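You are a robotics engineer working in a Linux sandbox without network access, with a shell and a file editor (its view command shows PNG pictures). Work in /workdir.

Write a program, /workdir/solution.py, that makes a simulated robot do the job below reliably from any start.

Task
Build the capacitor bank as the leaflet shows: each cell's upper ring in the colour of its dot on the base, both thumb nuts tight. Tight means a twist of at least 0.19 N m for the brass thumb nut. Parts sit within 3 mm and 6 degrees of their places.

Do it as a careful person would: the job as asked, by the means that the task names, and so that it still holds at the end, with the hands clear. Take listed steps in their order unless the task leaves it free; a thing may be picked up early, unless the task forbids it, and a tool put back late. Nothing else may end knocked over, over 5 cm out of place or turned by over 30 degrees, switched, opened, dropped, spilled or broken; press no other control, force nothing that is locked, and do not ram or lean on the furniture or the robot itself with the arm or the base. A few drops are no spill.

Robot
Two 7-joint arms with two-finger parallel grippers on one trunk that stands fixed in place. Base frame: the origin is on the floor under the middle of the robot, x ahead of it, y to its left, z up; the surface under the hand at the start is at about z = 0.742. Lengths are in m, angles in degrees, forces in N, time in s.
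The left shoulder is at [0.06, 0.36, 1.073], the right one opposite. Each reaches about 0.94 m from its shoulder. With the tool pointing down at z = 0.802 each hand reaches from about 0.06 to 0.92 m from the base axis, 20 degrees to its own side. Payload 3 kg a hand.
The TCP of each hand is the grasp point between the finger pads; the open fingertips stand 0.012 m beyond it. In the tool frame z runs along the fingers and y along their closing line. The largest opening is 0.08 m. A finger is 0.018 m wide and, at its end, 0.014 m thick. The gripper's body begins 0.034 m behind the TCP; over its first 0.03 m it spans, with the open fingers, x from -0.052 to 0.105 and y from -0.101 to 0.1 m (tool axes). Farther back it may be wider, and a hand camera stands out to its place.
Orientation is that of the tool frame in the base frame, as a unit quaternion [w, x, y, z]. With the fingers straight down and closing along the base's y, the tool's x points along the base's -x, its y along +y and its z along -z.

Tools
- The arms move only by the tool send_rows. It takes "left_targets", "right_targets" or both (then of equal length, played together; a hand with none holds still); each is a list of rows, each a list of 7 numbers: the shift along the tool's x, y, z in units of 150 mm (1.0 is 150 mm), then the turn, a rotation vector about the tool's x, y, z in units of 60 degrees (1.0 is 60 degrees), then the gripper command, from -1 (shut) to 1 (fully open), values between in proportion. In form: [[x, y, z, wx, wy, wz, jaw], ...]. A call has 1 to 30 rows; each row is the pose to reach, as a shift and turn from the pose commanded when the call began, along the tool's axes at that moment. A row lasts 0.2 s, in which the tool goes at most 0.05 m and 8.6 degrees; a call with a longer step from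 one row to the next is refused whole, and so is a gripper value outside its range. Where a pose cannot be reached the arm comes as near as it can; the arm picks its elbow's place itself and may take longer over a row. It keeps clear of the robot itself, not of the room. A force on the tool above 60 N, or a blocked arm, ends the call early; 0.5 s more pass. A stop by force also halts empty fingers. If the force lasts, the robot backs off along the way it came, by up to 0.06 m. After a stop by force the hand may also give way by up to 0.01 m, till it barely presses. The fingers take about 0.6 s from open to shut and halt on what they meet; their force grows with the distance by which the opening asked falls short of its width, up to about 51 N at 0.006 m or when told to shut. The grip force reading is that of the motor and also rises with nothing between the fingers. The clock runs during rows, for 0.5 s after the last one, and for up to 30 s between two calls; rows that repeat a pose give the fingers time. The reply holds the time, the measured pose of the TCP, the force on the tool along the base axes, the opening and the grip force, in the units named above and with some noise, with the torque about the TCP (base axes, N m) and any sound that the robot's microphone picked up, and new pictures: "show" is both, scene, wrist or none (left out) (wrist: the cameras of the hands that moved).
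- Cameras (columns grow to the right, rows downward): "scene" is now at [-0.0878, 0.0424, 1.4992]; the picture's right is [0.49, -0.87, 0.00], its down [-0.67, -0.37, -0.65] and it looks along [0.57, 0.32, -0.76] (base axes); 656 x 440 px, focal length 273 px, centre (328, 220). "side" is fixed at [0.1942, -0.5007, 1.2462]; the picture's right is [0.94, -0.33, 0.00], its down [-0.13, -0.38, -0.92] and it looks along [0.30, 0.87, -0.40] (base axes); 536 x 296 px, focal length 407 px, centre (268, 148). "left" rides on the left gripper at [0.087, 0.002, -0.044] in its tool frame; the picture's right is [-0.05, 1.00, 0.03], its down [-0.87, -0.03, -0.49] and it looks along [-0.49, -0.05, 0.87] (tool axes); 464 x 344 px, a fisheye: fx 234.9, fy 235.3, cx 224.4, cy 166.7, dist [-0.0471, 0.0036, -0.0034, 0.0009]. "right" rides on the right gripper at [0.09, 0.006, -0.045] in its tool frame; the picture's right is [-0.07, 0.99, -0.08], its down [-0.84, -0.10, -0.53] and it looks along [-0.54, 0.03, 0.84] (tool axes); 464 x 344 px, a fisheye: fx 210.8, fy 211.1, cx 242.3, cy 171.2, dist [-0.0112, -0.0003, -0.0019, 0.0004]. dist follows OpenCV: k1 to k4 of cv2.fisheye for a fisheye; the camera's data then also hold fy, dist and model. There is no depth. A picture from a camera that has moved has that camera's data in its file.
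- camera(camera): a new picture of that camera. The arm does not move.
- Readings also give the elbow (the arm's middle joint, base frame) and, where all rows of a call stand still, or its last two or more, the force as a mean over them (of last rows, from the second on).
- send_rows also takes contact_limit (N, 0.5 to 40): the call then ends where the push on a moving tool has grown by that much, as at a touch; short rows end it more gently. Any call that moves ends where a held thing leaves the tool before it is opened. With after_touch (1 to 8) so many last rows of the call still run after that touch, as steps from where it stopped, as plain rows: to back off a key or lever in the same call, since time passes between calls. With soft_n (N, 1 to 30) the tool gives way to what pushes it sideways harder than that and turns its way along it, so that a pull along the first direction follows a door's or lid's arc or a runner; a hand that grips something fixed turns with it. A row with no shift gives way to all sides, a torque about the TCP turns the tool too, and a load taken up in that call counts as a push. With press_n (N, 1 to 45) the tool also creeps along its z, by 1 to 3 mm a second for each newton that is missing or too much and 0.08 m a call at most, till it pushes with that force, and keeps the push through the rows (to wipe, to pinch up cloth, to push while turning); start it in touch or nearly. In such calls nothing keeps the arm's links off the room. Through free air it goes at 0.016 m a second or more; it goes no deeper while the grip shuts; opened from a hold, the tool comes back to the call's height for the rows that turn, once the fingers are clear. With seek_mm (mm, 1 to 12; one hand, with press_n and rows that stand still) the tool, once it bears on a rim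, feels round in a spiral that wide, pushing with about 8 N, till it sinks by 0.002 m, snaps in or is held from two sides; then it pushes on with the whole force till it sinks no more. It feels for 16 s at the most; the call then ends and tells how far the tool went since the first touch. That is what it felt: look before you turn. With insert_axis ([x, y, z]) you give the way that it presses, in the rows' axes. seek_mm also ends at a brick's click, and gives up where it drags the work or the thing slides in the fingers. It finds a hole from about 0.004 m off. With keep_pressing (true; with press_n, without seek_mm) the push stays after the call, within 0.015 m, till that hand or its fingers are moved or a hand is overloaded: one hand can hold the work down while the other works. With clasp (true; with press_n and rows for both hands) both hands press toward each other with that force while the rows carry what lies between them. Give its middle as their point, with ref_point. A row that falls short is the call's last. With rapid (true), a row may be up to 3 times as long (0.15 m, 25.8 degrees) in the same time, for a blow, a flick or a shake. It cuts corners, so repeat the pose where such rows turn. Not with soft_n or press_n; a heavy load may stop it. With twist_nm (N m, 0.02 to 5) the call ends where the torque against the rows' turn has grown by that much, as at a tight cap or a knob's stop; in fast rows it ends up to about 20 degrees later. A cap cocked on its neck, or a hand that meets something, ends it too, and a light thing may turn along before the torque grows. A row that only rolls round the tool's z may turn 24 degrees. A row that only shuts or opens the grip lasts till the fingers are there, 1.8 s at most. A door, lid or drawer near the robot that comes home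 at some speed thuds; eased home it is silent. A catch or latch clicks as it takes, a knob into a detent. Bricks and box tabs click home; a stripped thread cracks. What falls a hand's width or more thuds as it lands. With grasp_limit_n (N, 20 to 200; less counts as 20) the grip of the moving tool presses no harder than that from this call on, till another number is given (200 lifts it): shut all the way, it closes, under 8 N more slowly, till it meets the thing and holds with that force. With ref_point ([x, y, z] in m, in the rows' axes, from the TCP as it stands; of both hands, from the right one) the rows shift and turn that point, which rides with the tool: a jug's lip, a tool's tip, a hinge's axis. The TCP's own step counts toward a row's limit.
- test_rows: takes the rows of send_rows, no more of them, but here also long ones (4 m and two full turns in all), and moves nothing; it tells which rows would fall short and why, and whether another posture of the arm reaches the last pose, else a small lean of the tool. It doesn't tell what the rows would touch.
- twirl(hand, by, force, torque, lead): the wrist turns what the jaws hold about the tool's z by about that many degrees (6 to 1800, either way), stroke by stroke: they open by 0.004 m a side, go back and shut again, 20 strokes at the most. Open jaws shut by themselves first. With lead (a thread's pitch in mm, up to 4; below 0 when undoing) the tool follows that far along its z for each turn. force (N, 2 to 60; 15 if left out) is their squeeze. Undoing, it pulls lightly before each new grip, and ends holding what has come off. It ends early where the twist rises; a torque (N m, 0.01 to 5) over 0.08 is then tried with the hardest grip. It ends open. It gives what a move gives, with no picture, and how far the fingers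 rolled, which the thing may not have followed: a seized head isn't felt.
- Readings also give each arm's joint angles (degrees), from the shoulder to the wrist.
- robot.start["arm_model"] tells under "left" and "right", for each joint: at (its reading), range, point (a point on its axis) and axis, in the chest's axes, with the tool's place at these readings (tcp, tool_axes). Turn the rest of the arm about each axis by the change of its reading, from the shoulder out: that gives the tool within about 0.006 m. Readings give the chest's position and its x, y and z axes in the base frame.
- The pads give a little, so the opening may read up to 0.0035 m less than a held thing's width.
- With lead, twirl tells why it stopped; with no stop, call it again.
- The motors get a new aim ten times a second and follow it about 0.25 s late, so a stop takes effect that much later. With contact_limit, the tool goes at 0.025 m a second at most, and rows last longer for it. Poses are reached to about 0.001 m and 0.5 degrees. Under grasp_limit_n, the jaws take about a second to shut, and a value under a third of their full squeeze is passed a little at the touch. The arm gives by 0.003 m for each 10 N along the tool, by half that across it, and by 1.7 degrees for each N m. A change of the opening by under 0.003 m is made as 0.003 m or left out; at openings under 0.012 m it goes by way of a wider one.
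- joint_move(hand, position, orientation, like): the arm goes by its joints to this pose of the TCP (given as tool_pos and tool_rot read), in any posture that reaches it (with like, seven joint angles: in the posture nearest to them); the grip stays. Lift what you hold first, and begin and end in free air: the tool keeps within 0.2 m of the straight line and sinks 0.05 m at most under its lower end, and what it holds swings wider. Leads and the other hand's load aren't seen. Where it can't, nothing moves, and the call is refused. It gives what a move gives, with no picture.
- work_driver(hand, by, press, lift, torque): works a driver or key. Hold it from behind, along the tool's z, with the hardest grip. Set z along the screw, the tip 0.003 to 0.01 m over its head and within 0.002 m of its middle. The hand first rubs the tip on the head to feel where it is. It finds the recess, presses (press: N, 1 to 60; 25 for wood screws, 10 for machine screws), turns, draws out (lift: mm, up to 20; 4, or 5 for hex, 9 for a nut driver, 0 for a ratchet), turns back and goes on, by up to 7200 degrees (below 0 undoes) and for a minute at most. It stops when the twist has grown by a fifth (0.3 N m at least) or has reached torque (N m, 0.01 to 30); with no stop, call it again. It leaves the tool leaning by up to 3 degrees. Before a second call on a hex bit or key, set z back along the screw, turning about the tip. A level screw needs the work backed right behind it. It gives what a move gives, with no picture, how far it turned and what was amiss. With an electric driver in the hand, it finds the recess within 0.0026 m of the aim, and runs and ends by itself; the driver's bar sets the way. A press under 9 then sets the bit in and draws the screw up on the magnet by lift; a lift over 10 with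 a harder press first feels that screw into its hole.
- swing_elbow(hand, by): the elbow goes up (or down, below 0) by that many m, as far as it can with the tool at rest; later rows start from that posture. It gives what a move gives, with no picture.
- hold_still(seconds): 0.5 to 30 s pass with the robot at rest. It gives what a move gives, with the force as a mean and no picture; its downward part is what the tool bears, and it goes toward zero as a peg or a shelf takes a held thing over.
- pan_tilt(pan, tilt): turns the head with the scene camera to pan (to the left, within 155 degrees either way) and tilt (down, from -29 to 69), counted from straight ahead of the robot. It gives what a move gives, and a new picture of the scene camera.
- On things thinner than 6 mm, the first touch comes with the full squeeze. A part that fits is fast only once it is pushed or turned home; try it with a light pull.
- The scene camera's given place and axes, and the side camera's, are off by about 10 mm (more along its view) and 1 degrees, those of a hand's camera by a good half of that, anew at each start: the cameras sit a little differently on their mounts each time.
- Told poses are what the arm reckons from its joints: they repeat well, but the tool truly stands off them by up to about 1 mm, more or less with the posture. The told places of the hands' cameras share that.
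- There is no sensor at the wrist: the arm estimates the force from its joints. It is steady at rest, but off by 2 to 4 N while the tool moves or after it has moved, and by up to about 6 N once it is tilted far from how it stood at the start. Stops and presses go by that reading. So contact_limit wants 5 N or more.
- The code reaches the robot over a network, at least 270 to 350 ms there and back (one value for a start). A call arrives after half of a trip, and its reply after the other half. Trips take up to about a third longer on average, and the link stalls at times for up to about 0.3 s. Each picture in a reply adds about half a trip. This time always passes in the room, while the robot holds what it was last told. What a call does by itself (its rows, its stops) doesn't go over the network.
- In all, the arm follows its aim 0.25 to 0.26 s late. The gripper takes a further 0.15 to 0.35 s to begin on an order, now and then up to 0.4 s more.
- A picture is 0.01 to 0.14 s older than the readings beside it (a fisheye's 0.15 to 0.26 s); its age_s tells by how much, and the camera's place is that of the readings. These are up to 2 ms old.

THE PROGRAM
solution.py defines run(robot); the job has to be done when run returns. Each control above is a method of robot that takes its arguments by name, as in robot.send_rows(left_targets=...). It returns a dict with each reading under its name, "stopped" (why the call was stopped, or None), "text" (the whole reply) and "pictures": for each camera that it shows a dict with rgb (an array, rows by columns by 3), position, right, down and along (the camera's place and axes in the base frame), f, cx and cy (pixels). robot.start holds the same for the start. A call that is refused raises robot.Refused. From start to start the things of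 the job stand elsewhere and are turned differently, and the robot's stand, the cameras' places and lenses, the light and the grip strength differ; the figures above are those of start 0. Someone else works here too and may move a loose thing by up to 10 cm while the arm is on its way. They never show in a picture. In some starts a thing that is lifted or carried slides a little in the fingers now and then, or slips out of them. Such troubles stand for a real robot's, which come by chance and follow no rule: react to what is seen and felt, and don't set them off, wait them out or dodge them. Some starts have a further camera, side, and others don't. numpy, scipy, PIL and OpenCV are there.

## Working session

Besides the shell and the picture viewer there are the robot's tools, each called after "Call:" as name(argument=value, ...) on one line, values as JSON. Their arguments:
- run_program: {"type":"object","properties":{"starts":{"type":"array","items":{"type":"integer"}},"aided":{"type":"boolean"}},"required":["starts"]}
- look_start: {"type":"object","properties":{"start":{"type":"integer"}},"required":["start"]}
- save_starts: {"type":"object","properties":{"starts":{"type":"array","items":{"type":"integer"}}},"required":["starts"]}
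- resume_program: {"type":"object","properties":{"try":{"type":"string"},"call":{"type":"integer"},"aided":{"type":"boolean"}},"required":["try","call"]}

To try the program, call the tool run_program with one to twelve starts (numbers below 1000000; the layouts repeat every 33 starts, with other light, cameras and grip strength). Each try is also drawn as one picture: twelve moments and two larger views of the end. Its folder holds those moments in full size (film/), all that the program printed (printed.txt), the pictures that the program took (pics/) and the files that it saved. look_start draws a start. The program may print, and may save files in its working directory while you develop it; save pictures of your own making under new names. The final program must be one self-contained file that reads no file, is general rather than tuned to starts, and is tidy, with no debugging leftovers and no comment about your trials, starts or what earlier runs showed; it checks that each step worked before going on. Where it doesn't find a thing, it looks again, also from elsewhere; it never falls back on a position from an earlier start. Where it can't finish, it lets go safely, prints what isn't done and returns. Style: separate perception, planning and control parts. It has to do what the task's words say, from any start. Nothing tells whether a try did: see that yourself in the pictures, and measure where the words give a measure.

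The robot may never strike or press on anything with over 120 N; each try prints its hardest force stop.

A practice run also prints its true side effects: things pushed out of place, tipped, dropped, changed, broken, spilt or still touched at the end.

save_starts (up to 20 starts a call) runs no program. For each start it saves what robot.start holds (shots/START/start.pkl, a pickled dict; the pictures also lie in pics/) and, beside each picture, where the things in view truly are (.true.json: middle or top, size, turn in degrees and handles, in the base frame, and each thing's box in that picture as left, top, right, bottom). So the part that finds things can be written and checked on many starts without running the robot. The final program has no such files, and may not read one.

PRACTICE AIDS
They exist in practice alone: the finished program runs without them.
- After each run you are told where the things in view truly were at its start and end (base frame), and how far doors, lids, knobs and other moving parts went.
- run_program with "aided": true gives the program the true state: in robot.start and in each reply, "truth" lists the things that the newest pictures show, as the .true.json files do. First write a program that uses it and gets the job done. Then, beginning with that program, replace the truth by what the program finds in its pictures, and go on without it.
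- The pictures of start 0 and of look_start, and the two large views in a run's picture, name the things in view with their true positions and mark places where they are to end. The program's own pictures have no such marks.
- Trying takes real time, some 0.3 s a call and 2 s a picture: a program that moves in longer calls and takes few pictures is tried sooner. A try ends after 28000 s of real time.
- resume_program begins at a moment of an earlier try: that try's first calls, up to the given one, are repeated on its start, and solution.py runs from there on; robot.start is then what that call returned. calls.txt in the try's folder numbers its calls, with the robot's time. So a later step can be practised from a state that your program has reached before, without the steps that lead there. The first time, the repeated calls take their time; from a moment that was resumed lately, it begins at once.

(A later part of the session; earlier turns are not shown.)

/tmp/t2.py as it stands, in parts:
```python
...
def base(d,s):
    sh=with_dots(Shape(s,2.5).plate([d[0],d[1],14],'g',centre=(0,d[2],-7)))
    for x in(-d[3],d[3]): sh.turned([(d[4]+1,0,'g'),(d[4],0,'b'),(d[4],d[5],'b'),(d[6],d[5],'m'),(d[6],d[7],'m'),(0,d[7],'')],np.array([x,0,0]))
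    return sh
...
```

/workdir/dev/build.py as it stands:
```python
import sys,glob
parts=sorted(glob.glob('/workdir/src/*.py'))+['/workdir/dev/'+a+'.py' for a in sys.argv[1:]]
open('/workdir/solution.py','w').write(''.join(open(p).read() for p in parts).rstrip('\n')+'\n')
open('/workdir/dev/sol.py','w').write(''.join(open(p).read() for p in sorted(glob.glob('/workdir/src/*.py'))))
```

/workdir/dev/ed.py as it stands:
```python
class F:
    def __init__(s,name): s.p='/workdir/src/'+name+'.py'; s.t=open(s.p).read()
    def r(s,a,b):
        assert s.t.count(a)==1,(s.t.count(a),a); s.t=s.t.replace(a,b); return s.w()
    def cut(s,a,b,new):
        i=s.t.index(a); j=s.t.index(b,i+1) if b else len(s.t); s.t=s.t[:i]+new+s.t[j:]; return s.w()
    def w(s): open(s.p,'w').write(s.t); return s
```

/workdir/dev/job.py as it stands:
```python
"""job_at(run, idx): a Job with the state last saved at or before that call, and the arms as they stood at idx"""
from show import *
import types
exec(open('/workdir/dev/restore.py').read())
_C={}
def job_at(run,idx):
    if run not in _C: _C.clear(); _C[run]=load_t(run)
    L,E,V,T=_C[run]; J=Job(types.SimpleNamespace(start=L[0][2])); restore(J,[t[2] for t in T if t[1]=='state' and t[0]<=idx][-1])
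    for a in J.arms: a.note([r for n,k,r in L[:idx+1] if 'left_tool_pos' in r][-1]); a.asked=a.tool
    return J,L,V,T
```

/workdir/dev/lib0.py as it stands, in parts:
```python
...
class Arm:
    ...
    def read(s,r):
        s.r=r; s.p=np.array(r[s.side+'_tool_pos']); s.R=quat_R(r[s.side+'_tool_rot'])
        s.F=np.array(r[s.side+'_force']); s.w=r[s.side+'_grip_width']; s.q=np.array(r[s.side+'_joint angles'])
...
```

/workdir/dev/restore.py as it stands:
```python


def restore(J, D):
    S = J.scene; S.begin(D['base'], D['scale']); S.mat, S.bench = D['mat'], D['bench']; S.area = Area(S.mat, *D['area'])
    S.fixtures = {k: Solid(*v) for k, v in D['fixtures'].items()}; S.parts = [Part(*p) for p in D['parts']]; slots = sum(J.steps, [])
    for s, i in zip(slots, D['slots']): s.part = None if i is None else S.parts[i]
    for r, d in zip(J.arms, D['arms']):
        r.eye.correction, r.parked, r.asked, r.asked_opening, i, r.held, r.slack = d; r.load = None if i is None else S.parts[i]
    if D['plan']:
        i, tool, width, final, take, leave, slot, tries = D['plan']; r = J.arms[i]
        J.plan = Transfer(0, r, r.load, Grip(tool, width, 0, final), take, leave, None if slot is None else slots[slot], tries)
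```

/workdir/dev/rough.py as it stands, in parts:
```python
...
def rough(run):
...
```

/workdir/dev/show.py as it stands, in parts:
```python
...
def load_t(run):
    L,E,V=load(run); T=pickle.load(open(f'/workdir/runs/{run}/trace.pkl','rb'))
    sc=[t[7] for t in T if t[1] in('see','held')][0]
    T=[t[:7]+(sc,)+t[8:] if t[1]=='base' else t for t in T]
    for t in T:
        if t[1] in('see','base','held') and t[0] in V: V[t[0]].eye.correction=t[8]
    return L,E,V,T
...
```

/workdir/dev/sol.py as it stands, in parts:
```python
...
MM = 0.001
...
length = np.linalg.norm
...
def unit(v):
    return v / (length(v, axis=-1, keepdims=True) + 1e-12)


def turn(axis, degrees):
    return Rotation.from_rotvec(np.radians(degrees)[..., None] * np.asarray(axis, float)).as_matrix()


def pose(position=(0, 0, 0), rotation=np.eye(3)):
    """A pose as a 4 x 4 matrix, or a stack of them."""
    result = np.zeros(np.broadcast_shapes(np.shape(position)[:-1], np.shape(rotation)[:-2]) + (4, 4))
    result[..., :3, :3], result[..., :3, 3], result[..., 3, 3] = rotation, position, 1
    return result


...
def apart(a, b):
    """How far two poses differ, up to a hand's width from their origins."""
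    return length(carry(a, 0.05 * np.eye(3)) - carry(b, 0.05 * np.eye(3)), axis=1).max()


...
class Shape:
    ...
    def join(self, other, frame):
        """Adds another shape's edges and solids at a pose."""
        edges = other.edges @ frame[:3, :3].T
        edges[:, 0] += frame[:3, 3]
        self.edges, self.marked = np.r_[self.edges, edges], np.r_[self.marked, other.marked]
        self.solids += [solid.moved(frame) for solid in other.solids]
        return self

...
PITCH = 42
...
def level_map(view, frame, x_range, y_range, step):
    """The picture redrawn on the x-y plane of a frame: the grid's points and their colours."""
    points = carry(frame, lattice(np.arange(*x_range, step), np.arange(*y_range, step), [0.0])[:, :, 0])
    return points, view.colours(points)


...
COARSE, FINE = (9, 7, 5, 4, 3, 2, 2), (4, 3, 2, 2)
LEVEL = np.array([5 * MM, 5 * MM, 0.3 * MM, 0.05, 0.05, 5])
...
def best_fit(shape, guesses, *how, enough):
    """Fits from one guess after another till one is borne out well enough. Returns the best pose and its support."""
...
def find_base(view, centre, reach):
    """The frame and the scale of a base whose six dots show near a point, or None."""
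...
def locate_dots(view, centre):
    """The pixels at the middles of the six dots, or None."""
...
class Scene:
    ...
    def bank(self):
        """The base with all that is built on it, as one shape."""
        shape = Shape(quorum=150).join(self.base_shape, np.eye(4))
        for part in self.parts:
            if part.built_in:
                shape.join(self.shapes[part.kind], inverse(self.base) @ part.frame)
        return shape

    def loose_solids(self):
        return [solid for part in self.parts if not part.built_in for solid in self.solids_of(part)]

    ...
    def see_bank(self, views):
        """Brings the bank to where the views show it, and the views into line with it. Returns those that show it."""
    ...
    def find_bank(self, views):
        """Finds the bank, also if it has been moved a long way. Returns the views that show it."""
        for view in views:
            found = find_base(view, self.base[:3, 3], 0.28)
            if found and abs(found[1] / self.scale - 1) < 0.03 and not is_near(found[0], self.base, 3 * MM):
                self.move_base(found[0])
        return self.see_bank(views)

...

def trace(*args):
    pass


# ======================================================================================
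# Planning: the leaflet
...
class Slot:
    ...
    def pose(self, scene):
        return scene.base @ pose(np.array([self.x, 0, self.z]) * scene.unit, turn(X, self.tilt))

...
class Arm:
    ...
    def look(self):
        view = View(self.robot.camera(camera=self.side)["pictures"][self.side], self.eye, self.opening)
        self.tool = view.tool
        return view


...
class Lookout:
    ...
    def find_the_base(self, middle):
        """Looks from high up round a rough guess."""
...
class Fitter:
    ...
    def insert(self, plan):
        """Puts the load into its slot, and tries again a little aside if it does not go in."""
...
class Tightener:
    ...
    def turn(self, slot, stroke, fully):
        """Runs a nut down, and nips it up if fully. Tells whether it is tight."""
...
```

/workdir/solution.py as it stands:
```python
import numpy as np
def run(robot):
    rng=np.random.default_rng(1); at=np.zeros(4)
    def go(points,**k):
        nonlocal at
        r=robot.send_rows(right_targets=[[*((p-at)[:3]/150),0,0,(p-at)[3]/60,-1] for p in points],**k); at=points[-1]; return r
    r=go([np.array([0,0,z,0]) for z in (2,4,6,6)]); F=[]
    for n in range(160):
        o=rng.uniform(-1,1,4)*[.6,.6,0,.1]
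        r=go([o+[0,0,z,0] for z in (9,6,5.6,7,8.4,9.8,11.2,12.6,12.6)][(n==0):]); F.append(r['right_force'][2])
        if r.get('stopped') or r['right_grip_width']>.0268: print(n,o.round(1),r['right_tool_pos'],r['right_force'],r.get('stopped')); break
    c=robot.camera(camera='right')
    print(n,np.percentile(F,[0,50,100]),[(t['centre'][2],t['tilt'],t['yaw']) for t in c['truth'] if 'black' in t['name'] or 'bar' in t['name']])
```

```bash
cd /workdir && export OMP_NUM_THREADS=1 OPENBLAS_NUM_THREADS=1 && grep -n 'find_base\|locate_dots' src/*.py dev/*.py | grep -v sol.py | cut -c1-120; python3 - <<'E'
import sys; sys.path.insert(0,'dev')
from ed import F
f=F('d_gcal')
f.r('''def find_base(view, centre, reach):
    """The frame and the scale of a base whose six dots show near a point, or None."""
    points, colours = level_map(view, pose(centre), (-reach, reach), (-reach, reach), MM)
''','''def find_base(view, rough, reach):
    """The frame and the scale of a base whose six dots show near a rough guess of its pose, or None."""
    points, colours = level_map(view, pose(rough[:3, 3]), (-reach, reach), (-reach, reach), MM)
''')
f.r('''        if 0.8 < length(five - one) / (4 * PITCH) < 1.22 and 0 <= cells.min() and cells.max() < len(red):
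''','''        likely = 0.8 < length(five - one) / (4 * PITCH) < 1.22 and unit(five - one) @ rough[:2, 0] > 0.2
        if likely and 0 <= cells.min() and cells.max() < len(red):
''')
f.r('def locate_dots(view, centre):','def locate_dots(view, base):').r('find_base(view, centre, 0.2)','find_base(view, base, 0.2)').r('locate_dots(view, base[:3, 3])','locate_dots(view, base)')
f=F('i_move')
f.r('''    def find_the_base(self, middle):
        """Looks from high up round a rough guess."""
        left, right = self.arms
''','''    def find_the_base(self, rough):
        """Looks from high up round a rough guess of its pose."""
        left, right = self.arms
''').r('reach = middle + [x, y, z]','reach = rough[:3, 3] + [x, y, z]').r('find_base(left.look(), middle, 0.4)','find_base(left.look(), rough, 0.4)').r('self.find_the_base(scene.base[:3, 3])','self.find_the_base(scene.base)')
F('e_find').cut('''        for view in views:
            found = find_base(view, self.base[:3, 3], 0.28)''','''        return self.see_bank(views)

    def move_base''','''        found = filter(None, (find_base(view, self.base, 0.28) for view in views))
        guesses = [self.base] + [frame for frame, scale in found if abs(scale / self.scale - 1) < 0.03]
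        frame, support = best_fit(self.bank(), guesses, views, LEVEL, COARSE, self.loose_solids(), enough=0.7)
        trace("note", "bank", (frame - self.base)[:3, 3] * 1e3, f"{support:.2f}", len(guesses))
        if support > 0.45:
            self.move_base(frame)
''')
E
python3 dev/build.py rec; cat > dev/tbank.py <<'E'
"""tbank.py run: find_bank on each group of 4 views after a trouble, as it is and with the believed base 8 cm off"""
import sys; sys.path.insert(0,'/workdir/dev')
from job import *
import sol,re
run=sys.argv[1]; L,E,V,T=load_t(run); _C=__import__('job')._C; _C[run]=(L,E,V,T)
st=[t[0] for t in T if t[1]=='state']; out=[]
sol.trace=lambda *a: out.append('%s(%d)'%(a[3],a[4])) if a[0]=='note' else None
for i in st[1::2]:
    J,*_=job_at(run,i); S=J.scene; views=[V[k] for k in sorted(V) if i-14<k<=i and V[k].opening>.07] if hasattr(V[max(V)],'opening') else [V[k] for k in sorted(V) if i-5<k<=i]
    if not views: continue
    true=S.base
    for off in (0,1):
        for v in views: v.drift=np.eye(4)
        S.move_base(true@pose([.07*off,.04*off,0],turn(Z,12*off))); S.find_bank(views); out[-1]+=':%.0f'%(apart(true,S.base)*1e3)
    out.append('|')
print(run,' '.join(out))
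E
for r in 024_start74 023_start64 022_start68; do timeout 280 python3 dev/tbank.py $r; done
```

```text
src/d_gcal.py:12:def find_base(view, centre, reach):
src/d_gcal.py:36:def locate_dots(view, centre):
src/d_gcal.py:38:    found = find_base(view, centre, 0.2)
src/d_gcal.py:85:    seen = [(view.tool, locate_dots(view, base[:3, 3])) for view in views]
src/e_find.py:399:            found = find_base(view, self.base[:3, 3], 0.28)
src/i_move.py:86:                found = find_base(left.look(), middle, 0.4)
dev/off.py:31:        b=find_base(vs[0],aim,.4); out={}
dev/scenes.py:11:        sc=st['pictures']['scene']; b=find_base(vs[0],sc['position']+sc['along']*(.756-sc['position'][2
024_start74 0.69(3):0 0.69(3):0 | 0.71(5):1 0.27(5):85 | 0.79(1):0 0.13(1):85 | 0.73(5):0 0.73(5):0 | 0.74(1):0 0.15(1):85 | 0.69(2):0 0.69(2):0 | 0.78(3):0 0.78(3):0 | 0.69(2):0 0.69(2):0 | 0.71(2):0 0.71(2):0 | 0.68(1):0 0.17(1):85 | 0.69(3):0 0.69(3):0 | 0.70(2):0 0.69(2):0 | 0.79(1):0 0.17(1):85 | 0.74(1):0 0.17(1):85 |
023_start64 0.70(3):0 0.70(3):0 | 0.71(2):1 0.71(2):0 | 0.72(2):0 0.73(2):0 | 0.60(1):1 0.21(1):85 | 0.69(1):0 0.13(1):85 | 0.69(2):0 0.69(2):0 | 0.55(1):0 0.28(1):85 | 0.63(4):0 0.63(4):0 | 0.67(2):0 0.67(2):0 | 0.71(2):0 0.71(2):0 | 0.73(3):0 0.73(3):0 | 0.71(3):0 0.71(3):0 |
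022_start68 0.74(3):0 0.74(3):0 | 0.78(1):0 0.13(1):85 | 0.78(2):0 0.78(2):0 | 0.76(1):0 0.14(2):85 | 0.69(2):0 0.14(1):85 | 0.74(1):0 0.12(1):85 | 0.77(1):0 0.12(1):85 | 0.75(2):0 0.75(2):0 | 0.76(3):0 0.76(3):0 | 0.75(3):0 0.75(3):0 |
```

```bash
cd /workdir; for r in 022 023; do grep -E 'trouble|giving' runs/${r}_*/out.txt | sed -E 's#runs/0..._?start##; s#/out.txt:trouble##' | cut -c1-90; done; cat src/b_shapes.py
```

```text
48: the right arm stopped on its way: stopped (right hand): the held thing left the tool; 
51: the cell 6 does not sit right
54: the cell is not where it was
61: no link can be brought into its place
61: no link can be brought into its place
61/out.txt:giving up: no link can be brought into its place
68: the bank is not where it was
68: the fingers did not get round the bar
68: the nut is not where it was
58: the link has slipped
58: the red post is not where it was
60: the fingers did not close on the cell
60: the cell has slipped
60: no cell can be brought into its place
60: no cell can be brought into its place
60/out.txt:giving up: no cell can be brought into its place
62: the frame has slipped
62: the nut is not where it was
64: the link has slid too far in the fingers
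64: the link is not where it was
64: no link can be brought into its place
64: no link can be brought into its place
65: the red post is not where it was
77: the red post has slipped
@dataclass
class Solid:
    """A box, or a cylinder about its frame's z, with half sizes along the frame's axes."""
    frame: np.ndarray
    half: tuple
    round: bool = False
    holes: tuple = ()  # (x, y, radius) of bores along z that can be seen through

    def moved(self, frame):
        return Solid(frame @ self.frame, self.half, self.round, self.holes)

    def local(self, points):
        return (points - self.frame[:3, 3]) @ self.frame[:3, :3]

    def distance(self, points):
        local = np.abs(self.local(points))
        if self.round:
            beyond = np.stack([np.hypot(local[..., 0], local[..., 1]) - self.half[0], local[..., 2] - self.half[2]], -1)
        else:
            beyond = local - self.half
        return length(np.maximum(beyond, 0), axis=-1) + np.minimum(beyond.max(-1), 0)

    def hides(self, eye, points):
        """Which points lie behind this solid as seen from the eye."""
        start, half = self.local(eye), np.maximum(np.array(self.half) - 0.3 * MM, 0)
        way = self.local(points) - start + 1e-12
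        a, b = (-half - start) / way, (half - start) / way
        enter, leave = np.minimum(a, b).max(-1), np.minimum(np.maximum(a, b).min(-1), 1)
        if self.round:
            speed = (way[..., :2] ** 2).sum(-1)
            nearest = -(way[..., :2] @ start[:2]) / speed
            chord = np.sqrt(np.maximum(nearest ** 2 - (start[:2] @ start[:2] - half[0] ** 2) / speed, 0))
            enter, leave = np.maximum(enter, nearest - chord), np.minimum(leave, nearest + chord)
        hidden = np.maximum(enter, 0) < leave
        for x, y, radius in self.holes:
            ends = [length(start[:2] + t[..., None] * way[..., :2] - [x, y], axis=-1) for t in (enter, leave)]
            hidden &= np.maximum(*ends) > radius + 0.1 * MM
        return hidden


PAINTS = ["blue", "red", "copper", "brass", "black", "dark", "white"]


class Shape:
    """A thing's surface, sampled for comparison with pictures. It is put together in mm.

    An edge sample holds a point, the edge's direction and the normals of the faces on either side;
    a marked one shows also where it is no outline. A spot holds a point and its normal, and has a paint.
    """

    def __init__(self, scale=1.0, spacing=2.0, quorum=15):
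        self.unit, self.spacing, self.quorum = scale * MM, spacing, quorum  # quorum: the edge samples that have to show
        self.solids, self.edges, self.marked = [], np.zeros((0, 4, 3)), np.zeros(0, bool)
        self.spots, self.paints = np.zeros((0, 2, 3)), np.zeros(0, str)

    def steps(self, start, end, coarse=1):
        count = np.clip(round(length(np.subtract(end, start)) / self.spacing / coarse), 1, 40)
        return np.linspace(start, end, 2 * count + 1)[1::2]

    def add_edges(self, points, direction, one_side, other_side, marked=True):
        rows = np.stack(np.broadcast_arrays(points * self.unit, direction, one_side, other_side), -2).reshape(-1, 4, 3)
        self.edges, self.marked = np.r_[self.edges, rows], np.r_[self.marked, np.full(len(rows), marked)]

    def add_spots(self, points, normals, paint):
        rows = np.stack(np.broadcast_arrays(points * self.unit, normals), -2).reshape(-1, 2, 3)
        self.spots, self.paints = np.r_[self.spots, rows], np.r_[self.paints, np.full(len(rows), paint)]

    def spokes(self, radius, coarse=1, least=12):
        angles = np.linspace(0, 2 * np.pi, max(least, round(2 * np.pi * radius / self.spacing / coarse)), endpoint=False)
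        return np.stack([np.cos(angles), np.sin(angles), 0 * angles], -1)

    def turned(self, profile, centre=(0, 0, 0)):
        """Adds a round body: (radius, height, paint of what follows), up its outside and inward on top."""
        corners, paints = np.array([row[:2] for row in profile], float), [row[2] for row in profile]
        normals = unit(np.diff(corners, axis=0) @ [[0, -1], [1, 0]])
        for k, (normal, start, end) in enumerate(zip(normals, corners, corners[1:])):
            if k:
                out, before = self.spokes(start[0]), normals[k - 1]
                self.add_edges(centre + start[0] * out + start[1] * Z, np.cross(Z, out), before[0] * out + before[1] * Z,
                               normal[0] * out + normal[1] * Z, paints[k] != paints[k - 1] or normal @ before < 0.3)
            for radius, height in self.steps(start, end, 2):
                out = self.spokes(radius, 2.5, 8)
                self.add_spots(centre + radius * out + height * Z, normal[0] * out + normal[1] * Z, paints[k])
            if end[1] > start[1]:
                out, radius = self.spokes(0, least=40), min(start[0], end[0])
                sides = [(normal[0] * out + normal[1] * Z) @ turn(Z, angle) for angle in (-4.5, 4.5)]
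                points = np.array([centre + r * out + height * Z for r, height in self.steps(start, end)])
                self.add_edges(points, normal[0] * Z - normal[1] * out, *sides, marked=False)
                self.solids.append(Solid(pose((centre + (start[1] + end[1]) / 2 * Z) * self.unit),
                                         np.array([radius, radius, (end[1] - start[1]) / 2]) * self.unit, True))
        return self

    def plate(self, size, paint, holes=(), chamfer=0.0, centre=(0, 0, 0)):
        """Adds a box with chamfered bores (x, y, radius) along z."""
        half, axes = np.array(size) / 2, np.eye(3)
        for k, one, other in itertools.product(range(3), (-1, 1), (-1, 1)):
            sides = one * axes[k - 1], other * axes[k - 2]
            self.add_edges(centre + self.steps(*[half * (sum(sides) + end * axes[k]) for end in (-1, 1)]), axes[k], *sides,
                           marked=paint != "copper")  # on copper a glint hides the edge
        for k, side in itertools.product(range(3), (-1, 1)):
            points = lattice(*[[side * h] if i == k else self.steps(-h, h, 2) for i, h in enumerate(half)]).reshape(-1, 3)
            for x, y, radius in holes:
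                points = points[length(points[:, :2] - [x, y], axis=1) > radius + chamfer + 0.5]
            self.add_spots(centre + points, side * axes[k], paint)
        for (x, y, radius), side in itertools.product(holes, (-1, 1)):
            out, mouth = self.spokes(radius, least=30), np.add(centre, [x, y, side * half[2]])
            slope = unit(side * Z - out)
            self.add_edges(mouth + (radius + chamfer) * out, np.cross(Z, out), side * Z, slope)
            self.add_edges(mouth + radius * out - side * chamfer * Z, np.cross(Z, out), slope, -out, False)
        self.solids.append(Solid(pose(np.array(centre) * self.unit), half * self.unit, False, np.array(holes) * self.unit))
        return self

    def join(self, other, frame):
        """Adds another shape's edges and solids at a pose."""
        edges = other.edges @ frame[:3, :3].T
        edges[:, 0] += frame[:3, 3]
        self.edges, self.marked = np.r_[self.edges, edges], np.r_[self.marked, other.marked]
        self.solids += [solid.moved(frame) for solid in other.solids]
        return self

    @cached_property
    def painted_spots(self):
        """Some spots of each paint, and the index of that paint."""
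        order = np.random.default_rng(0).permutation(len(self.spots))
        chosen = [(i, k) for k, paint in enumerate(PAINTS) for i in order[self.paints[order] == paint][:60]]
        return self.spots[[i for i, _ in chosen]], np.array([k for _, k in chosen])

    @cached_property
    def balls(self):
        """Points of the surface as balls without a radius, for clearance."""
        points = self.edges[:, 0]
        points = points[np.unique(np.rint(points / (5 * MM)), axis=0, return_index=True)[1]]
        return np.c_[points, np.zeros(len(points))]

    @cached_property
    def top(self):
        """The edge samples and the spots' points of the widest face that looks up."""
        face = self.spots[self.spots[:, 1, 2] > 0.99, 0]
        height = face[np.argmax(length(face[:, :2], axis=1)), 2]
        return self.edges[abs(self.edges[:, 0, 2] - height) < 1e-6], face[abs(face[:, 2] - height) < 1e-6]

    def facing(self, eye):
        """The edge samples that show from a place in the shape's frame, and which of them are outlines."""
        fronts = np.einsum("nij,nj->ni", self.edges[:, 2:], eye - self.edges[:, 0]) > 0
        shown = (fronts[:, 0] != fronts[:, 1]) | (self.marked & fronts.all(1))
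        for solid in self.solids:
            shown[shown] = ~solid.hides(eye, self.edges[shown, 0])
        return self.edges[shown], ~fronts[shown].all(1)


# ======================================================================================
# The kit and the hand
# ======================================================================================
# The kit's sizes are nominal and in mm; its one common scale is measured on the base. The base's frame
# lies on its top face between the rods, with x from the red end to the black end and the dots at -y.
# Every other part has its frame in its middle; a cell's z points to its red ring.

PITCH = 42
SEATS = (np.arange(6) - 2.5) * PITCH
DOTS = np.array([[x, -31.6, 0.0] for x in SEATS])
RODS = (-142.2, 142.2)
POCKETS = (-2 * PITCH, 0, 2 * PITCH)
ROD_HEIGHT, SPACER_HEIGHT, POCKET_HEIGHT, BASE_HEIGHT = 98, 16, 3.9, 14
SIZES = {"link": (67.7, 19.75, 6), "frame": (308, 50, 9), "bar": (308, 28, 8), "cell": (35, 35, 78),
         "red post": (20, 20, 22), "black post": (20, 20, 22), "nut": (26, 26, 13)}
COUNTS = {"link": 5, "frame": 1, "bar": 1, "cell": 6, "red post": 1, "black post": 1, "nut": 2}
BEAMS = ("frame", "bar")
PLATES = ("link", *BEAMS)
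POSTS = ("red post", "black post")
CELL_BODY, CELL_DIAGONAL, CELL_IN_TRAY = 64, 71.5, 43
NUT_RUN, THREAD_PITCH = 5.3, 1  # a nut's way from the start of the thread down to the bar, and its way in a turn

# The workplace is built round its grey mat: corners (m) of what is fixed, from the mat's middle.
FURNITURE = {"bench": ((-1, -0.212, -0.05), (1.5, 1, 0)),
             "wall": ((-1, -1.5, -1), (-0.437, 1, 2)),
             "back wall": ((-1, 0.48, -1), (2, 1, 2)),
             "rail": ((0.445, 0.08, 0), (0.48, 0.115, 0.012)),
             "fuse box": ((0.473, 0.045, 0), (0.57, 0.152, 0.09)),
             "instruments": ((0.55, 0.045, 0), (1.5, 0.2, 0.1)),
             "wiring chart": ((0.55, 0.2, 0), (1.5, 1, 0.35))}
LEAFLET_LEAN = 60


def with_dots(shape):
    for dot, paint in zip(DOTS, itertools.cycle(["red", "black"])):
        shape.turned([(5.5, 0, ""), (4.5, 0, paint), (0, 0, "")], dot)
    return shape


def base_shape(scale):
    shape = with_dots(Shape(scale).plate((314.5, 75, BASE_HEIGHT), "", centre=(0, 0, -BASE_HEIGHT / 2)))
    for x in RODS:
        shape.turned([(9, 0, ""), (8, 0, "black"), (8, SPACER_HEIGHT, "black"), (2.8, SPACER_HEIGHT, ""),
                      (2.8, ROD_HEIGHT, ""), (0, ROD_HEIGHT, "")], x * X)
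    for x, end in itertools.product(POCKETS, (-1, 1)):
        shape.plate((2.6, 27, POCKET_HEIGHT), "", centre=(x + 36.15 * end, 0, POCKET_HEIGHT / 2))
        for y in (-12.2, 12.2):
            shape.plate((16.7, 2.6, POCKET_HEIGHT), "", centre=(x + 26.5 * end, y, POCKET_HEIGHT / 2))
    return shape


def mat_shape():
    return Shape(spacing=12).plate((770, 380, 0.1), "")


def tray_shape(scale):
    return Shape(scale, 4).plate((207, 133, 22), "black", [(x, y, 19.5) for x in (-72, 0, 72) for y in (-35, 35)])


def kit_shapes(scale):
    def post(paint):
        return Shape(scale, 1.2).turned([(0, -11, ""), (4.6, -11, "brass"), (9.8, -11, "brass"), (9.8, -5.3, "brass"),
                                         (5, -5.3, paint), (5, 8.8, paint), (3.5, 10.8, paint), (0, 10.8, "")])

    rod_holes = [(x, 0, 3.8) for x in RODS]
    return {
        "link": Shape(scale).plate(SIZES["link"], "copper", [(-21, 0, 4.4), (21, 0, 4.4)], 1),
        "frame": Shape(scale, 3).plate(SIZES["frame"], "dark", rod_holes + [(x, 0, 18.15) for x in SEATS], 1.5),
        "bar": Shape(scale).plate(SIZES["bar"], "white", rod_holes + [(x, 0, 5.8) for x in SEATS[::5]], 1.5),
        "cell": Shape(scale, 2.5).turned([
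            (0, -39, ""), (2.9, -38.8, ""), (2.9, -34, ""), (7.9, -34, ""), (7.9, -32, "black"), (16.1, -32, "black"),
            (17.4, -30.7, "black"), (17.4, -24, "blue"), (17.4, 24, "red"), (17.4, 30.7, "red"), (16.1, 32, "red"),
            (7.9, 32, ""), (7.9, 34, ""), (2.9, 34, ""), (2.9, 38.8, ""), (0, 39, "")]),
        "red post": post("red"),
        "black post": post("black"),
        "nut": Shape(scale, 1.5).turned([(0, -6.5, ""), (3.8, -6.5, "brass"), (7, -6.5, "brass"), (7, -2.5, "brass"),
                                         (12.45, -2.5, "brass"), (12.45, 6.5, "brass"), (3.8, 6.5, ""), (0, 6.5, "")])}


MAX_OPENING = 80 * MM
FINGERTIP = 12 * MM


def mirrored(low, high):
    """A box of one finger and its twin on the other."""
    return [(np.array(low), np.array(high)),
            (np.array([low[0], -high[1], low[2]]), np.array([high[0], -low[1], high[2]]))]


def finger_boxes(opening):
    """The fingers as boxes (lowest and highest corner) in the tool's frame."""
    boxes = []
    for half_x, y0, y1, z0, z1 in ((9, 0, 14, -6, 12), (9, 8, 20, -16, -6), (10, 12, 27, -35, -16)):
        boxes += mirrored([-half_x * MM, opening / 2 + y0 * MM, z0 * MM], [half_x * MM, opening / 2 + y1 * MM, z1 * MM])
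    return boxes


def sight_blockers(opening):
    palm = Solid(pose([0, 0, -0.072]), (0.024, 0.105, 0.039))
    return [palm] + [Solid(pose((low + high) / 2), (high - low) / 2 + 2 * MM) for low, high in finger_boxes(opening)]


def box_balls(low, high, rounding, spacing):
    """Balls (x, y, z, radius) that line a box with rounded edges."""
    low, high = np.asarray(low) + rounding, np.asarray(high) - rounding
    grid = lattice(*[np.linspace(a, b, int(np.ceil((b - a) / spacing)) + 1) for a, b in zip(low, high)])
    outside = np.ones(grid.shape[:3], bool)
    outside[1:-1, 1:-1, 1:-1] = False
    return np.c_[grid[outside], np.full(outside.sum(), rounding)]


def chain_balls(start, end, radius, count):
    return np.c_[np.linspace(start, end, count), np.full(count, radius)]


def moved_balls(frame, balls):
    return np.c_[carry(frame, balls[:, :3]), balls[:, 3]]


def finger_balls(opening, stouter=0.0):
    wider = [stouter, stouter, 0]
    return np.vstack([box_balls(low - wider, high + wider, 0.0, 5 * MM) for low, high in finger_boxes(opening)])


def palm_balls():
    """The hand behind the fingers in the tool's frame: palm, rear box, camera on its bracket, lens, wrist."""
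    camera = moved_balls(pose([0.096, 0, -0.064], turn(Y, -34)), box_balls([-15, -18, -15], [15, 18, 15], 2, 7) * MM)
    return np.vstack([box_balls([-21, -102, -104], [21, 102, -34], 8, 10) * MM,
                      box_balls([-30, -40, -104], [30, 40, -44], 12, 14) * MM,
                      box_balls([-52, -18, -83], [-26, 18, -42], 1, 7) * MM,
                      camera, chain_balls(camera[:, :3].mean(0), [0.025, 0, -0.097], 7 * MM, 9),
                      chain_balls([85, 3, -42], [90, 3, -50], 10, 2) * MM,
                      chain_balls([0, 0, -140], [0, 0, -200], 48, 4) * MM,
                      chain_balls([0, -89, -113], [0, 89, -113], 13, 14) * MM,
                      chain_balls([0, -72, -134], [0, 72, -134], 24, 9) * MM])


PALM = palm_balls()
```

```bash
cd /workdir && cat src/c_view.py src/f_kin.py; cat dev/mock.py
```

```text
# ======================================================================================
# Perception: cameras
# ======================================================================================

GAMMA = 2.2


def ramp(values, start, end):
    return np.clip((values - start) / (end - start), 0, 1)


def sample(image, pixels, method=cv2.INTER_LINEAR):
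    flat = np.asarray(pixels, np.float32).reshape(-1, pixels.shape[-2], 2)
    return cv2.remap(image, flat, None, method).reshape(pixels.shape[:-1] + image.shape[2:])


class View:
    """A picture of a hand's fisheye camera, with the place from which it was taken."""

    def __init__(self, picture, eye, opening):
        axes = np.array([picture[k] for k in ("right", "down", "along")], float).T
        self.told = pose(picture["position"], Rotation.from_matrix(axes).as_matrix())
        self.eye, self.opening = eye, opening
        self.drift = np.eye(4)  # by how much the arm misjudges its pose, where the picture tells that
        self.rgb = self.balanced(picture["rgb"].astype(np.float32))
        self.light = cv2.GaussianBlur(self.rgb ** GAMMA, (0, 0), 0.6)

    @staticmethod
    def balanced(rgb):
        """Takes the colour cast out: most of what lies under the camera is grey or white."""
        pixels = rgb[:230:3, 70:-70:3].reshape(-1, 3)
        pixels = pixels[(pixels.min(1) > 25) & (pixels.max(1) < 245)]
        if len(pixels) < 100:
            return rgb
        tint = np.log(pixels) - np.log(pixels).mean(1, keepdims=True)
        cast = np.median(tint, axis=0)
        for width in (0.2, 0.1):
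            cast = np.average(tint, 0, np.exp(-((tint - cast) ** 2).sum(1) / width ** 2) + 1e-9)
        return rgb * np.exp(-cast).astype(np.float32)

    @cached_property
    def paints(self):
        """For each pixel, how much it looks like each of the PAINTS (0 to 255)."""
        hue, depth, value = cv2.split(cv2.cvtColor(self.light ** (1 / GAMMA), cv2.COLOR_RGB2HSV))
        hue, depth = (hue + 60) % 360 - 60, depth * ramp(value, 0, 25)
        value = value / np.median(value[:230, 70:-70])
        glare = 0.35 * ramp(value, 1.3, 1.8) * ramp(hue, 5, 15) * ramp(hue, 80, 65) * ramp(depth, 0.05, 0.12)
        sheen = 0.2 * ramp(value, 2.2, 1.5) * ramp(depth, 0.2, 0.1)
        maps = [ramp(hue, 203, 215) * ramp(hue, 255, 240) * ramp(depth, 0.25, 0.5),
                ramp(hue, -30, -15) * ramp(hue, 20, 12) * ramp(depth, 0.15, 0.45),
                np.maximum(ramp(hue, 10, 17) * ramp(hue, 38, 28) * ramp(depth, 0.4, 0.7), glare),
                np.maximum(ramp(hue, 26, 35) * ramp(hue, 64, 50) * ramp(depth, 0.15, 0.6), glare),
                np.maximum(ramp(value, 0.95, 0.45) * ramp(depth, 0.75, 0.45), sheen),
                ramp(value, 1.2, 0.4) * ramp(depth, 0.4, 0.2),
                ramp(value, 0.8, 1.5) * ramp(depth, 0.3, 0.15)]
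        return (255 * np.dstack(maps)).astype(np.uint8)

    def paint_at(self, points, paint):
        """How much the points look like a paint (an index, or one for each point), and which are in sight."""
        column, row = np.moveaxis(np.clip(np.rint(self.project(points)), 0, self.eye.size - 1).astype(int), -1, 0)
        return self.paints[row, column, paint] / 255, self.eye.free_sight(round(self.opening, 2))[row, column]

    @property
    def frame(self):
        return self.drift @ self.told @ self.eye.correction

    @property
    def place(self):
        return self.frame[:3, 3]

    @property
    def tool(self):
        return self.drift @ self.told @ inverse(self.eye.told_mount)

    def project(self, points):
        return self.eye.project(carry(inverse(self.frame), points))

    def colours(self, points):
        return sample(self.rgb, self.project(points))

    def shows(self, points, solids=()):
        """Which points lie in the picture and are hidden neither by the hand nor by the solids."""
        seen = self.eye.shows(carry(inverse(self.tool), points), self.opening)
        for solid in solids:
            seen &= ~solid.hides(self.place, points)
        return seen


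class Eye:
    """A hand camera's lens and its mount on the tool, which calibrate() corrects."""

    def __init__(self, picture, tool):
        self.focal = np.array([picture["f"], picture["fy"]])
        self.centre = np.array([picture["cx"], picture["cy"]])
        self.bend = np.r_[np.asarray(picture["dist"])[::-1], 1.0]
        self.size = np.array(picture["rgb"].shape[1::-1])
        self.correction = np.eye(4)
        self.told_mount = inverse(tool) @ View(picture, self, MAX_OPENING).told

    @property
    def mount(self):
        return self.told_mount @ self.correction

    def project(self, points):
        radius = np.sqrt(points[..., :1] ** 2 + points[..., 1:2] ** 2) + 1e-12
        angle = np.minimum(np.arctan2(radius, points[..., 2:]), 1.5)
        return points[..., :2] * (angle * np.polyval(self.bend, angle ** 2) / radius) * self.focal + self.centre

    def rays(self, pixels):
        flat = (np.asarray(pixels, float) - self.centre) / self.focal
        angle = radius = length(flat, axis=-1, keepdims=True) + 1e-12
        for _ in range(8):
            angle = radius / np.polyval(self.bend, angle ** 2)
        return np.concatenate([flat / radius * np.sin(angle), np.cos(angle)], axis=-1)

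    def shows(self, points, opening):
        """Which points, given in the tool's frame, can be seen past the palm and the fingers."""
        local = carry(inverse(self.mount), points)
        pixels = self.project(local)
        seen = ((pixels > 4) & (pixels < self.size - 5)).all(-1) & (angle_between(local, Z) < 59)
        for solid in sight_blockers(opening):
            seen &= ~solid.hides(self.mount[:3, 3], points)
        return seen

    @lru_cache(maxsize=None)
    def free_sight(self, opening):
        """Which pixels look past the hand."""
        pixels = lattice(np.arange(0.5, self.size[1], 2), np.arange(0.5, self.size[0], 2))[..., ::-1]
        return np.kron(self.shows(carry(self.mount, self.rays(pixels)), opening), np.ones((2, 2), bool))


def level_map(view, frame, x_range, y_range, step):
    """The picture redrawn on the x-y plane of a frame: the grid's points and their colours."""
    points = carry(frame, lattice(np.arange(*x_range, step), np.arange(*y_range, step), [0.0])[:, :, 0])
    return points, view.colours(points)


def peaks(score, size, least, count):
    """Indices of the highest local maxima, best first."""
    found = np.argwhere((score == ndimage.maximum_filter(score, size)) & (score > least))
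    return found[np.argsort(-score[tuple(found.T)])][:count]


# ======================================================================================
# Planning: reach and clearance
# ======================================================================================

# Nearer than this to the ends of its joints' ranges, the arm would swing its elbow out.
JOINT_MARGINS = np.array([(2, -2), (2, -2), (2, -2), (22, -6), (2, -2), (2, -2), (6, -6)])


class Kinematics:
    """One arm's joints. All methods take stacks of joint vectors or poses."""

    def __init__(self, model, chest):
        self.rest = np.radians(model["at"])
        self.low, self.high = np.radians(np.array(model["range"]) + JOINT_MARGINS).T
        self.points, self.axes = np.array(model["point"]) + chest, unit(np.array(model["axis"]))
        self.tool = pose(np.array(model["tcp"]) + chest, Rotation.from_matrix(np.array(model["tool_axes"]).T).as_matrix())
        self.shoulder, self.sense = self.points[0], np.sign(self.axes[0, 2])
        self.wrist = carry(inverse(self.tool), self.points[5])
        self.span = length(self.forward(self.low[None])[1][0, 5] - self.shoulder)

    def forward(self, joints):
        """The tool's poses, and a point and the direction of each joint's axis."""
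        frames, points, axes = np.tile(np.eye(4), (len(joints), 1, 1)), [], []
        for point, axis, change in zip(self.points, self.axes, (joints - self.rest).T[:, :, None, None]):
            points.append(frames[:, :3, :3] @ point + frames[:, :3, 3])
            axes.append(frames[:, :3, :3] @ axis)
            cross = np.cross(np.eye(3), axis)
            frames[:, :3, :3] = frames[:, :3, :3] @ (np.eye(3) + np.sin(change) * cross + (1 - np.cos(change)) * (cross @ cross))
            frames[:, :3, 3] = points[-1] - frames[:, :3, :3] @ point
        return frames @ self.tool, np.stack(points, 1), np.stack(axes, 1)

    def plain_posture(self, tools):
        """Elbow up, the arm pointing at the tool and the wrist turned to suit it."""
        bearing = np.arctan2(*(tools[:, :2, 3] - self.shoulder[:2]).T[::-1])
        upright = tools[:, :3, :3] @ TOOL_DOWN
        yaw = np.arctan2(upright[:, 1, 0] - upright[:, 0, 1], upright[:, 0, 0] + upright[:, 1, 1])
        middle = (self.low[6] + self.high[6]) / 2
        joints = np.tile(np.radians([0, 30, 0, 110, 0, 40, 0]), (len(tools), 1))
        joints[:, 0] = self.sense * bearing
        joints[:, 6] = (self.sense * (bearing - yaw) - middle + np.pi) % (2 * np.pi) - np.pi + middle
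        return joints

    def shortfall(self, tools):
        """By how much the stretched arm is too short for each tool pose, however the wrist is turned."""
        shoulder = carry(inverse(tools), [self.shoulder])[:, 0]
        return np.hypot(length(shoulder[:, :2], axis=1) - length(self.wrist[:2]), shoulder[:, 2] - self.wrist[2]) - self.span

    def solve(self, tools, seed=None, rounds=60):
        """Joint vectors for the tool poses, and which of them reach their pose."""
        joints = self.plain_posture(tools) if seed is None else np.broadcast_to(seed, (len(tools), 7))
        joints, within = np.clip(joints, self.low, self.high), self.shortfall(tools) < 0
        busy = np.flatnonzero(within)
        for _ in range(rounds):
            if not len(busy):
                break
            now, points, axes = self.forward(joints[busy])
            swing = Rotation.from_matrix(tools[busy, :3, :3] @ now[:, :3, :3].transpose(0, 2, 1)).as_rotvec()
            error = np.c_[tools[busy, :3, 3] - now[:, :3, 3], 0.3 * swing]
            slopes = np.concatenate([np.cross(axes, now[:, None, :3, 3] - points), 0.3 * axes], axis=2)
            room = np.minimum(joints[busy] - self.low, self.high - joints[busy])
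            eased = slopes * np.clip(room / 0.35, 0.05, 1)[..., None]
            step = (eased @ np.linalg.solve(slopes.transpose(0, 2, 1) @ eased + 1e-5 * np.eye(6), error[..., None]))[..., 0]
            step /= np.maximum(1, np.abs(step).max(1, keepdims=True) / 0.25)
            joints[busy] = np.clip(joints[busy] + step, self.low, self.high)
            busy = busy[length(error, axis=1) > 0.2 * MM]
        return joints, within & ~np.isin(np.arange(len(tools)), busy)

    def spare(self, joints):
        """Degrees left to the nearest joint limit."""
        return np.degrees(np.minimum(joints - self.low, self.high - joints).min(-1))

    def link_balls(self, joints):
        """The arm from elbow to wrist as balls: their centres for each joint vector, and radii."""
        tools, points, axes = self.forward(joints)
        elbow, wrist, head, along = points[:, 3], points[:, 5], points[:, 6], tools[:, :3, 2]
        head = head + along * np.sum((wrist - head) * along, axis=1, keepdims=True)
        forearm = wrist + axes[:, 4] * np.sum((elbow - wrist) * axes[:, 4], axis=1, keepdims=True)
        bulge = 0.075 * self.sense * axes[:, 5]
        balls = [(head - 0.035 * along, 0.05), (head, 0.05), (wrist, 0.058), (wrist + bulge / 2, 0.058),
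                 (elbow + 0.05 * axes[:, 3], 0.07), (elbow - 0.05 * axes[:, 3], 0.07), (points[:, 2], 0.07)]
        balls += [(wrist + share * (forearm - wrist), 0.062) for share in (0.55, 0.7, 0.85)]
        balls += [(wrist + share * (forearm - wrist) + (1 - share) * bulge, 0.055) for share in (0, 0.14, 0.28, 0.42)]
        return np.stack([centre for centre, _ in balls], 1), np.array([radius for _, radius in balls])


AMPLE = 0.04


def ball_clearance(solids, centres, radii):
    """For each set of balls, its least distance to the solids, capped at AMPLE."""
    least = np.full(len(centres), AMPLE)
    for solid in solids:
        least = np.minimum(least, (solid.distance(centres) - radii).min(1))
    return least


def clearance(solids, frames, balls):
    """The least distance to the solids of a body made of balls, at each of a stack of poses."""
    least = np.full(len(frames), AMPLE)
    _, groups = np.unique(np.floor(balls[:, :3] / 0.04), axis=0, return_inverse=True)
    clusters = [balls[groups.ravel() == k] for k in range(groups.max() + 1)]
    middles = np.array([cluster[:, :3].mean(0) for cluster in clusters])
    radii = np.array([(length(c[:, :3] - m, axis=1) + c[:, 3]).max() for c, m in zip(clusters, middles)])
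    middles = carry(frames, middles)
    for solid in solids:
        bounds = solid.distance(middles) - radii
        for k in np.flatnonzero((bounds < least[:, None]).any(0)):
            near = np.flatnonzero((bounds[:, k] < least) & (least > -5 * MM))
            if len(near):
                exact = solid.distance(carry(frames[near], clusters[k][:, :3])) - clusters[k][:, 3]
                least[near] = np.minimum(least[near], exact.min(1))
    return least


from tplan2 import *
import sol
rng=np.random.default_rng(int(sys.argv[3])); P=float(sys.argv[2])
class Mock:
    class Refused(Exception): pass
    def setup(s,J): s.J=J; s.A={a.side:a for a in J.arms}; s.T={a.side:a.tool for a in J.arms}; s.Q={a.side:a.joints for a in J.arms}; s.W={k:.08 for k in s.T}; s.n=0; s.t=0
    def reply(s):
        r={'stopped':None}; s.n+=1; s.t+=.9
        for k,t in s.T.items(): r.update({k+'_tool_pos':t[:3,3],k+'_tool_rot':np.roll(Rotation.from_matrix(t[:3,:3]).as_quat(),1),k+'_joint angles':np.degrees(s.Q[k]),k+'_force':[0,0,0],k+'_moment':[0,0,rng.uniform(0,.6)*(s.W[k]<.029)],k+'_grip_width':s.W[k]})
        return r
    def send_rows(s,**kw):
        k='left' if 'left_targets' in kw else 'right'; rows=np.array(kw[k+'_targets']); full=np.r_[np.zeros((1,7)),rows]
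        d=length(np.diff(full[:,:3],axis=0),axis=1)*.15; assert d.max()<.05 and length(np.diff(full[:,3:6],axis=0),axis=1).max()*60<(24 if d.max()<1e-6 else 8.6)
        s.t+=np.maximum(d/.025 if 'contact_limit' in kw else 0*d,.2).sum()
        s.T[k]=s.T[k]@pose(rows[-1,:3]*.15,turn(rows[-1,3:6],60)); s.Q[k]=s.A[k].kinematics.solve(s.T[k][None],s.Q[k])[0][0]; w=(rows[-1,6]+1)*.04
        s.W[k]=.025*S.scale if w<.026*S.scale and all(x.part for x in J.steps[-1]) else w if w>0 else s.J.plan.grip.width-.001 if s.W[k]>0 and rng.random()>P/8 else 0
        p=s.J.plan
        if p and p.slot and p.arm.load and p.arm.side==k: s.T[k]=shifted(s.T[k],max((p.slot.pose(S)-s.T[k]@p.arm.held)[2,3],0)*Z*S.is_on_bank(p.part))
        return s.reply()
    def joint_move(s,hand,position,like,orientation):
        s.t+=abs(s.Q[hand]-np.radians(like)).max()/.75; s.T[hand]=pose(position,Rotation.from_quat(np.roll(orientation,-1)).as_matrix()); s.Q[hand]=np.radians(like); return s.reply()
    def twirl(s,hand,**k): s.W[hand]=.035; s.T[hand]=shifted(s.T[hand],(s.J.plan.leave-s.T[hand])[2,3]*Z); return dict(s.reply(),stopped='the twist reached the torque that was asked',text='')
    def camera(s,camera):
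        s.n+=1; s.t+=.4; p=dict(s.start['pictures'][camera]); c=s.T[camera]@s.A[camera].eye.told_mount; p.update(position=c[:3,3],right=c[:3,0],down=c[:3,1],along=c[:3,2]); return {'pictures':{camera:p}}
rb=Mock(); J=job_for(sys.argv[1],rb); rb.setup(J); S=J.scene; ok=lambda:rng.random()>P
HOME=[(p,p.frame) for p in S.parts]
def review(v,a):
    for p,f in HOME:
        if p not in S.parts: p.frame=f; S.parts.append(p)
S.see_resting=lambda p,v:p.frame if ok() else None; S.see_nut=lambda p,s,v:p.frame if ok() else None; S.see_held=lambda p,h,s,v:(h if ok() else pose([.003,0,.002],turn(Y,3))@h) if ok() else None
S.see_bank=lambda v:v if ok() else []; S.see_placed=lambda p,pl,v:p.frame if ok() else None; S.review=review; J.lookout.survey=lambda:None
try: J.do()
except Trouble as t: print('GIVE UP',t)
J.wind_down(); print(rb.n,'calls',round(rb.t),'s')
```

```bash
cd /workdir && cat > dev/final.py <<'E'
"""writes the final solution.py (no trace hooks) and checks it for unused names and long lines"""
import glob,re,ast,sys,collections
t=''.join(open(p).read() for p in sorted(glob.glob('/workdir/src/*.py')))
t=t.replace('def trace(*args):\n    pass\n\n\n','')
t=re.sub(r'^ *trace\(.*\n','',t,flags=re.M).rstrip('\n')+'\n'
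assert 'trace' not in t
out='/workdir/solution.py' if 'write' in sys.argv else '/workdir/v/final.py'
open(out,'w').write(t); tree=ast.parse(t)
words=collections.Counter(re.findall(r'[A-Za-z_]\w*',re.sub(r'""".*?"""|#.*','',re.sub(r'"""[\s\S]*?"""','',t))))
for n in ast.walk(tree):
    names=[n.name] if isinstance(n,(ast.FunctionDef,ast.ClassDef)) else [a.asname or a.name for a in n.names] if isinstance(n,(ast.Import,ast.ImportFrom)) else [n.id] if isinstance(n,ast.Name) and isinstance(n.ctx,ast.Store) else [n.attr] if isinstance(n,ast.Attribute) and isinstance(n.ctx,ast.Store) else []
    for x in names:
        if words[x]<2: print('unused',x,n.lineno)
    if isinstance(n,ast.FunctionDef):
        loads={m.id for m in ast.walk(n) if isinstance(m,ast.Name) and isinstance(m.ctx,ast.Load)}
        for x in {m.id for m in ast.walk(n) if isinstance(m,ast.Name) and isinstance(m.ctx,ast.Store)}|{a.arg for a in n.args.args}:
            if x not in loads and x!='_': print('unused local',n.name,x)
L=t.split('\n'); print(len(L),'lines; over 120/130/140:',[sum(len(l)>w for l in L) for w in (120,130,140)])
if 'long' in sys.argv:
    for i,l in enumerate(L):
        if len(l)>130: print(i+1,len(l),l.strip()[:60])
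E
python3 dev/final.py long
```

```text
unused run 2459
unused __lt__ 1445
unused local posture_costs self
unused local sink askew
2467 lines; over 120/130/140: [74, 24, 5]
1066 133 sureness = sureness_of(shape, frame, support, views, screens
1080 131 _, frame = max((self.see_part(part, guess, views, spread * [
1088 147 free_sureness, free = max((self.see_part(part, guess, views,
1095 145 sureness, frame = max((self.see_part(nut, shifted(seat, rise
1156 131 slides = lattice([-6 * MM, 0, 6 * MM], [0], [-4 * MM, 0, 4 *
1159 136 slid, more = best_fit(shape, guesses, [view], spread, (20, 1
1235 131 top_links = [Slot(f"upper link {k + 1}", "link", PITCH * (2 
1399 140 grips += [Grip(pinch(-1.5 * mm * Z, pitch, 7), wide, 4, Fals
1404 133 grips += [Grip(pinch(-8 * mm * Z, pitch, 7), wide, 4, False)
1405 131 grips += [Grip(pose(rotation=turn(X, -109)) @ from_above(-7 
1466 134 gaps[gaps == 0] = gap * (clearance(solids, shifted(tools[gap
1531 135 lambda t: np.where(clearance(solids, shifted(t, 1.5 * MM * Z
1544 136 return sum(4 * ramp(length(carry(tools, marks) - carry(faile
1560 142 costs = np.array([np.where(skews, grip.askew_cost + 3 * abs(
1580 134 options.append(Transfer(costs[k] + 0.4 * arm.parked, arm, pa
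1609 131 scene, parts = self.scene, [part for kind in dict.fromkeys(s
1645 136 room = clearance(solids, shifted(part.frame, (np.outer(spans
1721 136 costs += 3 * (length(frames[:, :3, 3] - spot[:3, 3], axis=1)
1730 147 tool_rotation(heading(middle - arm.kinematics.shoulder) + dr
1776 137 return np.minimum(clearance(solids, kinematics.forward(path)
2004 142 for x, y, z, pitch in ((0.03, 0, 0.3, -5), (0.03, 0, 0.3, 15
2168 140 self.mover.descend(arm, shifted(self.aim(plan, drift), (slot
2201 137 arm.feel(shifted(arm.asked, max((tool - arm.asked)[2, 3] + s
2387 132 print(f"{self.plan.arm.side} hand: {self.plan.part.kind} to 
```

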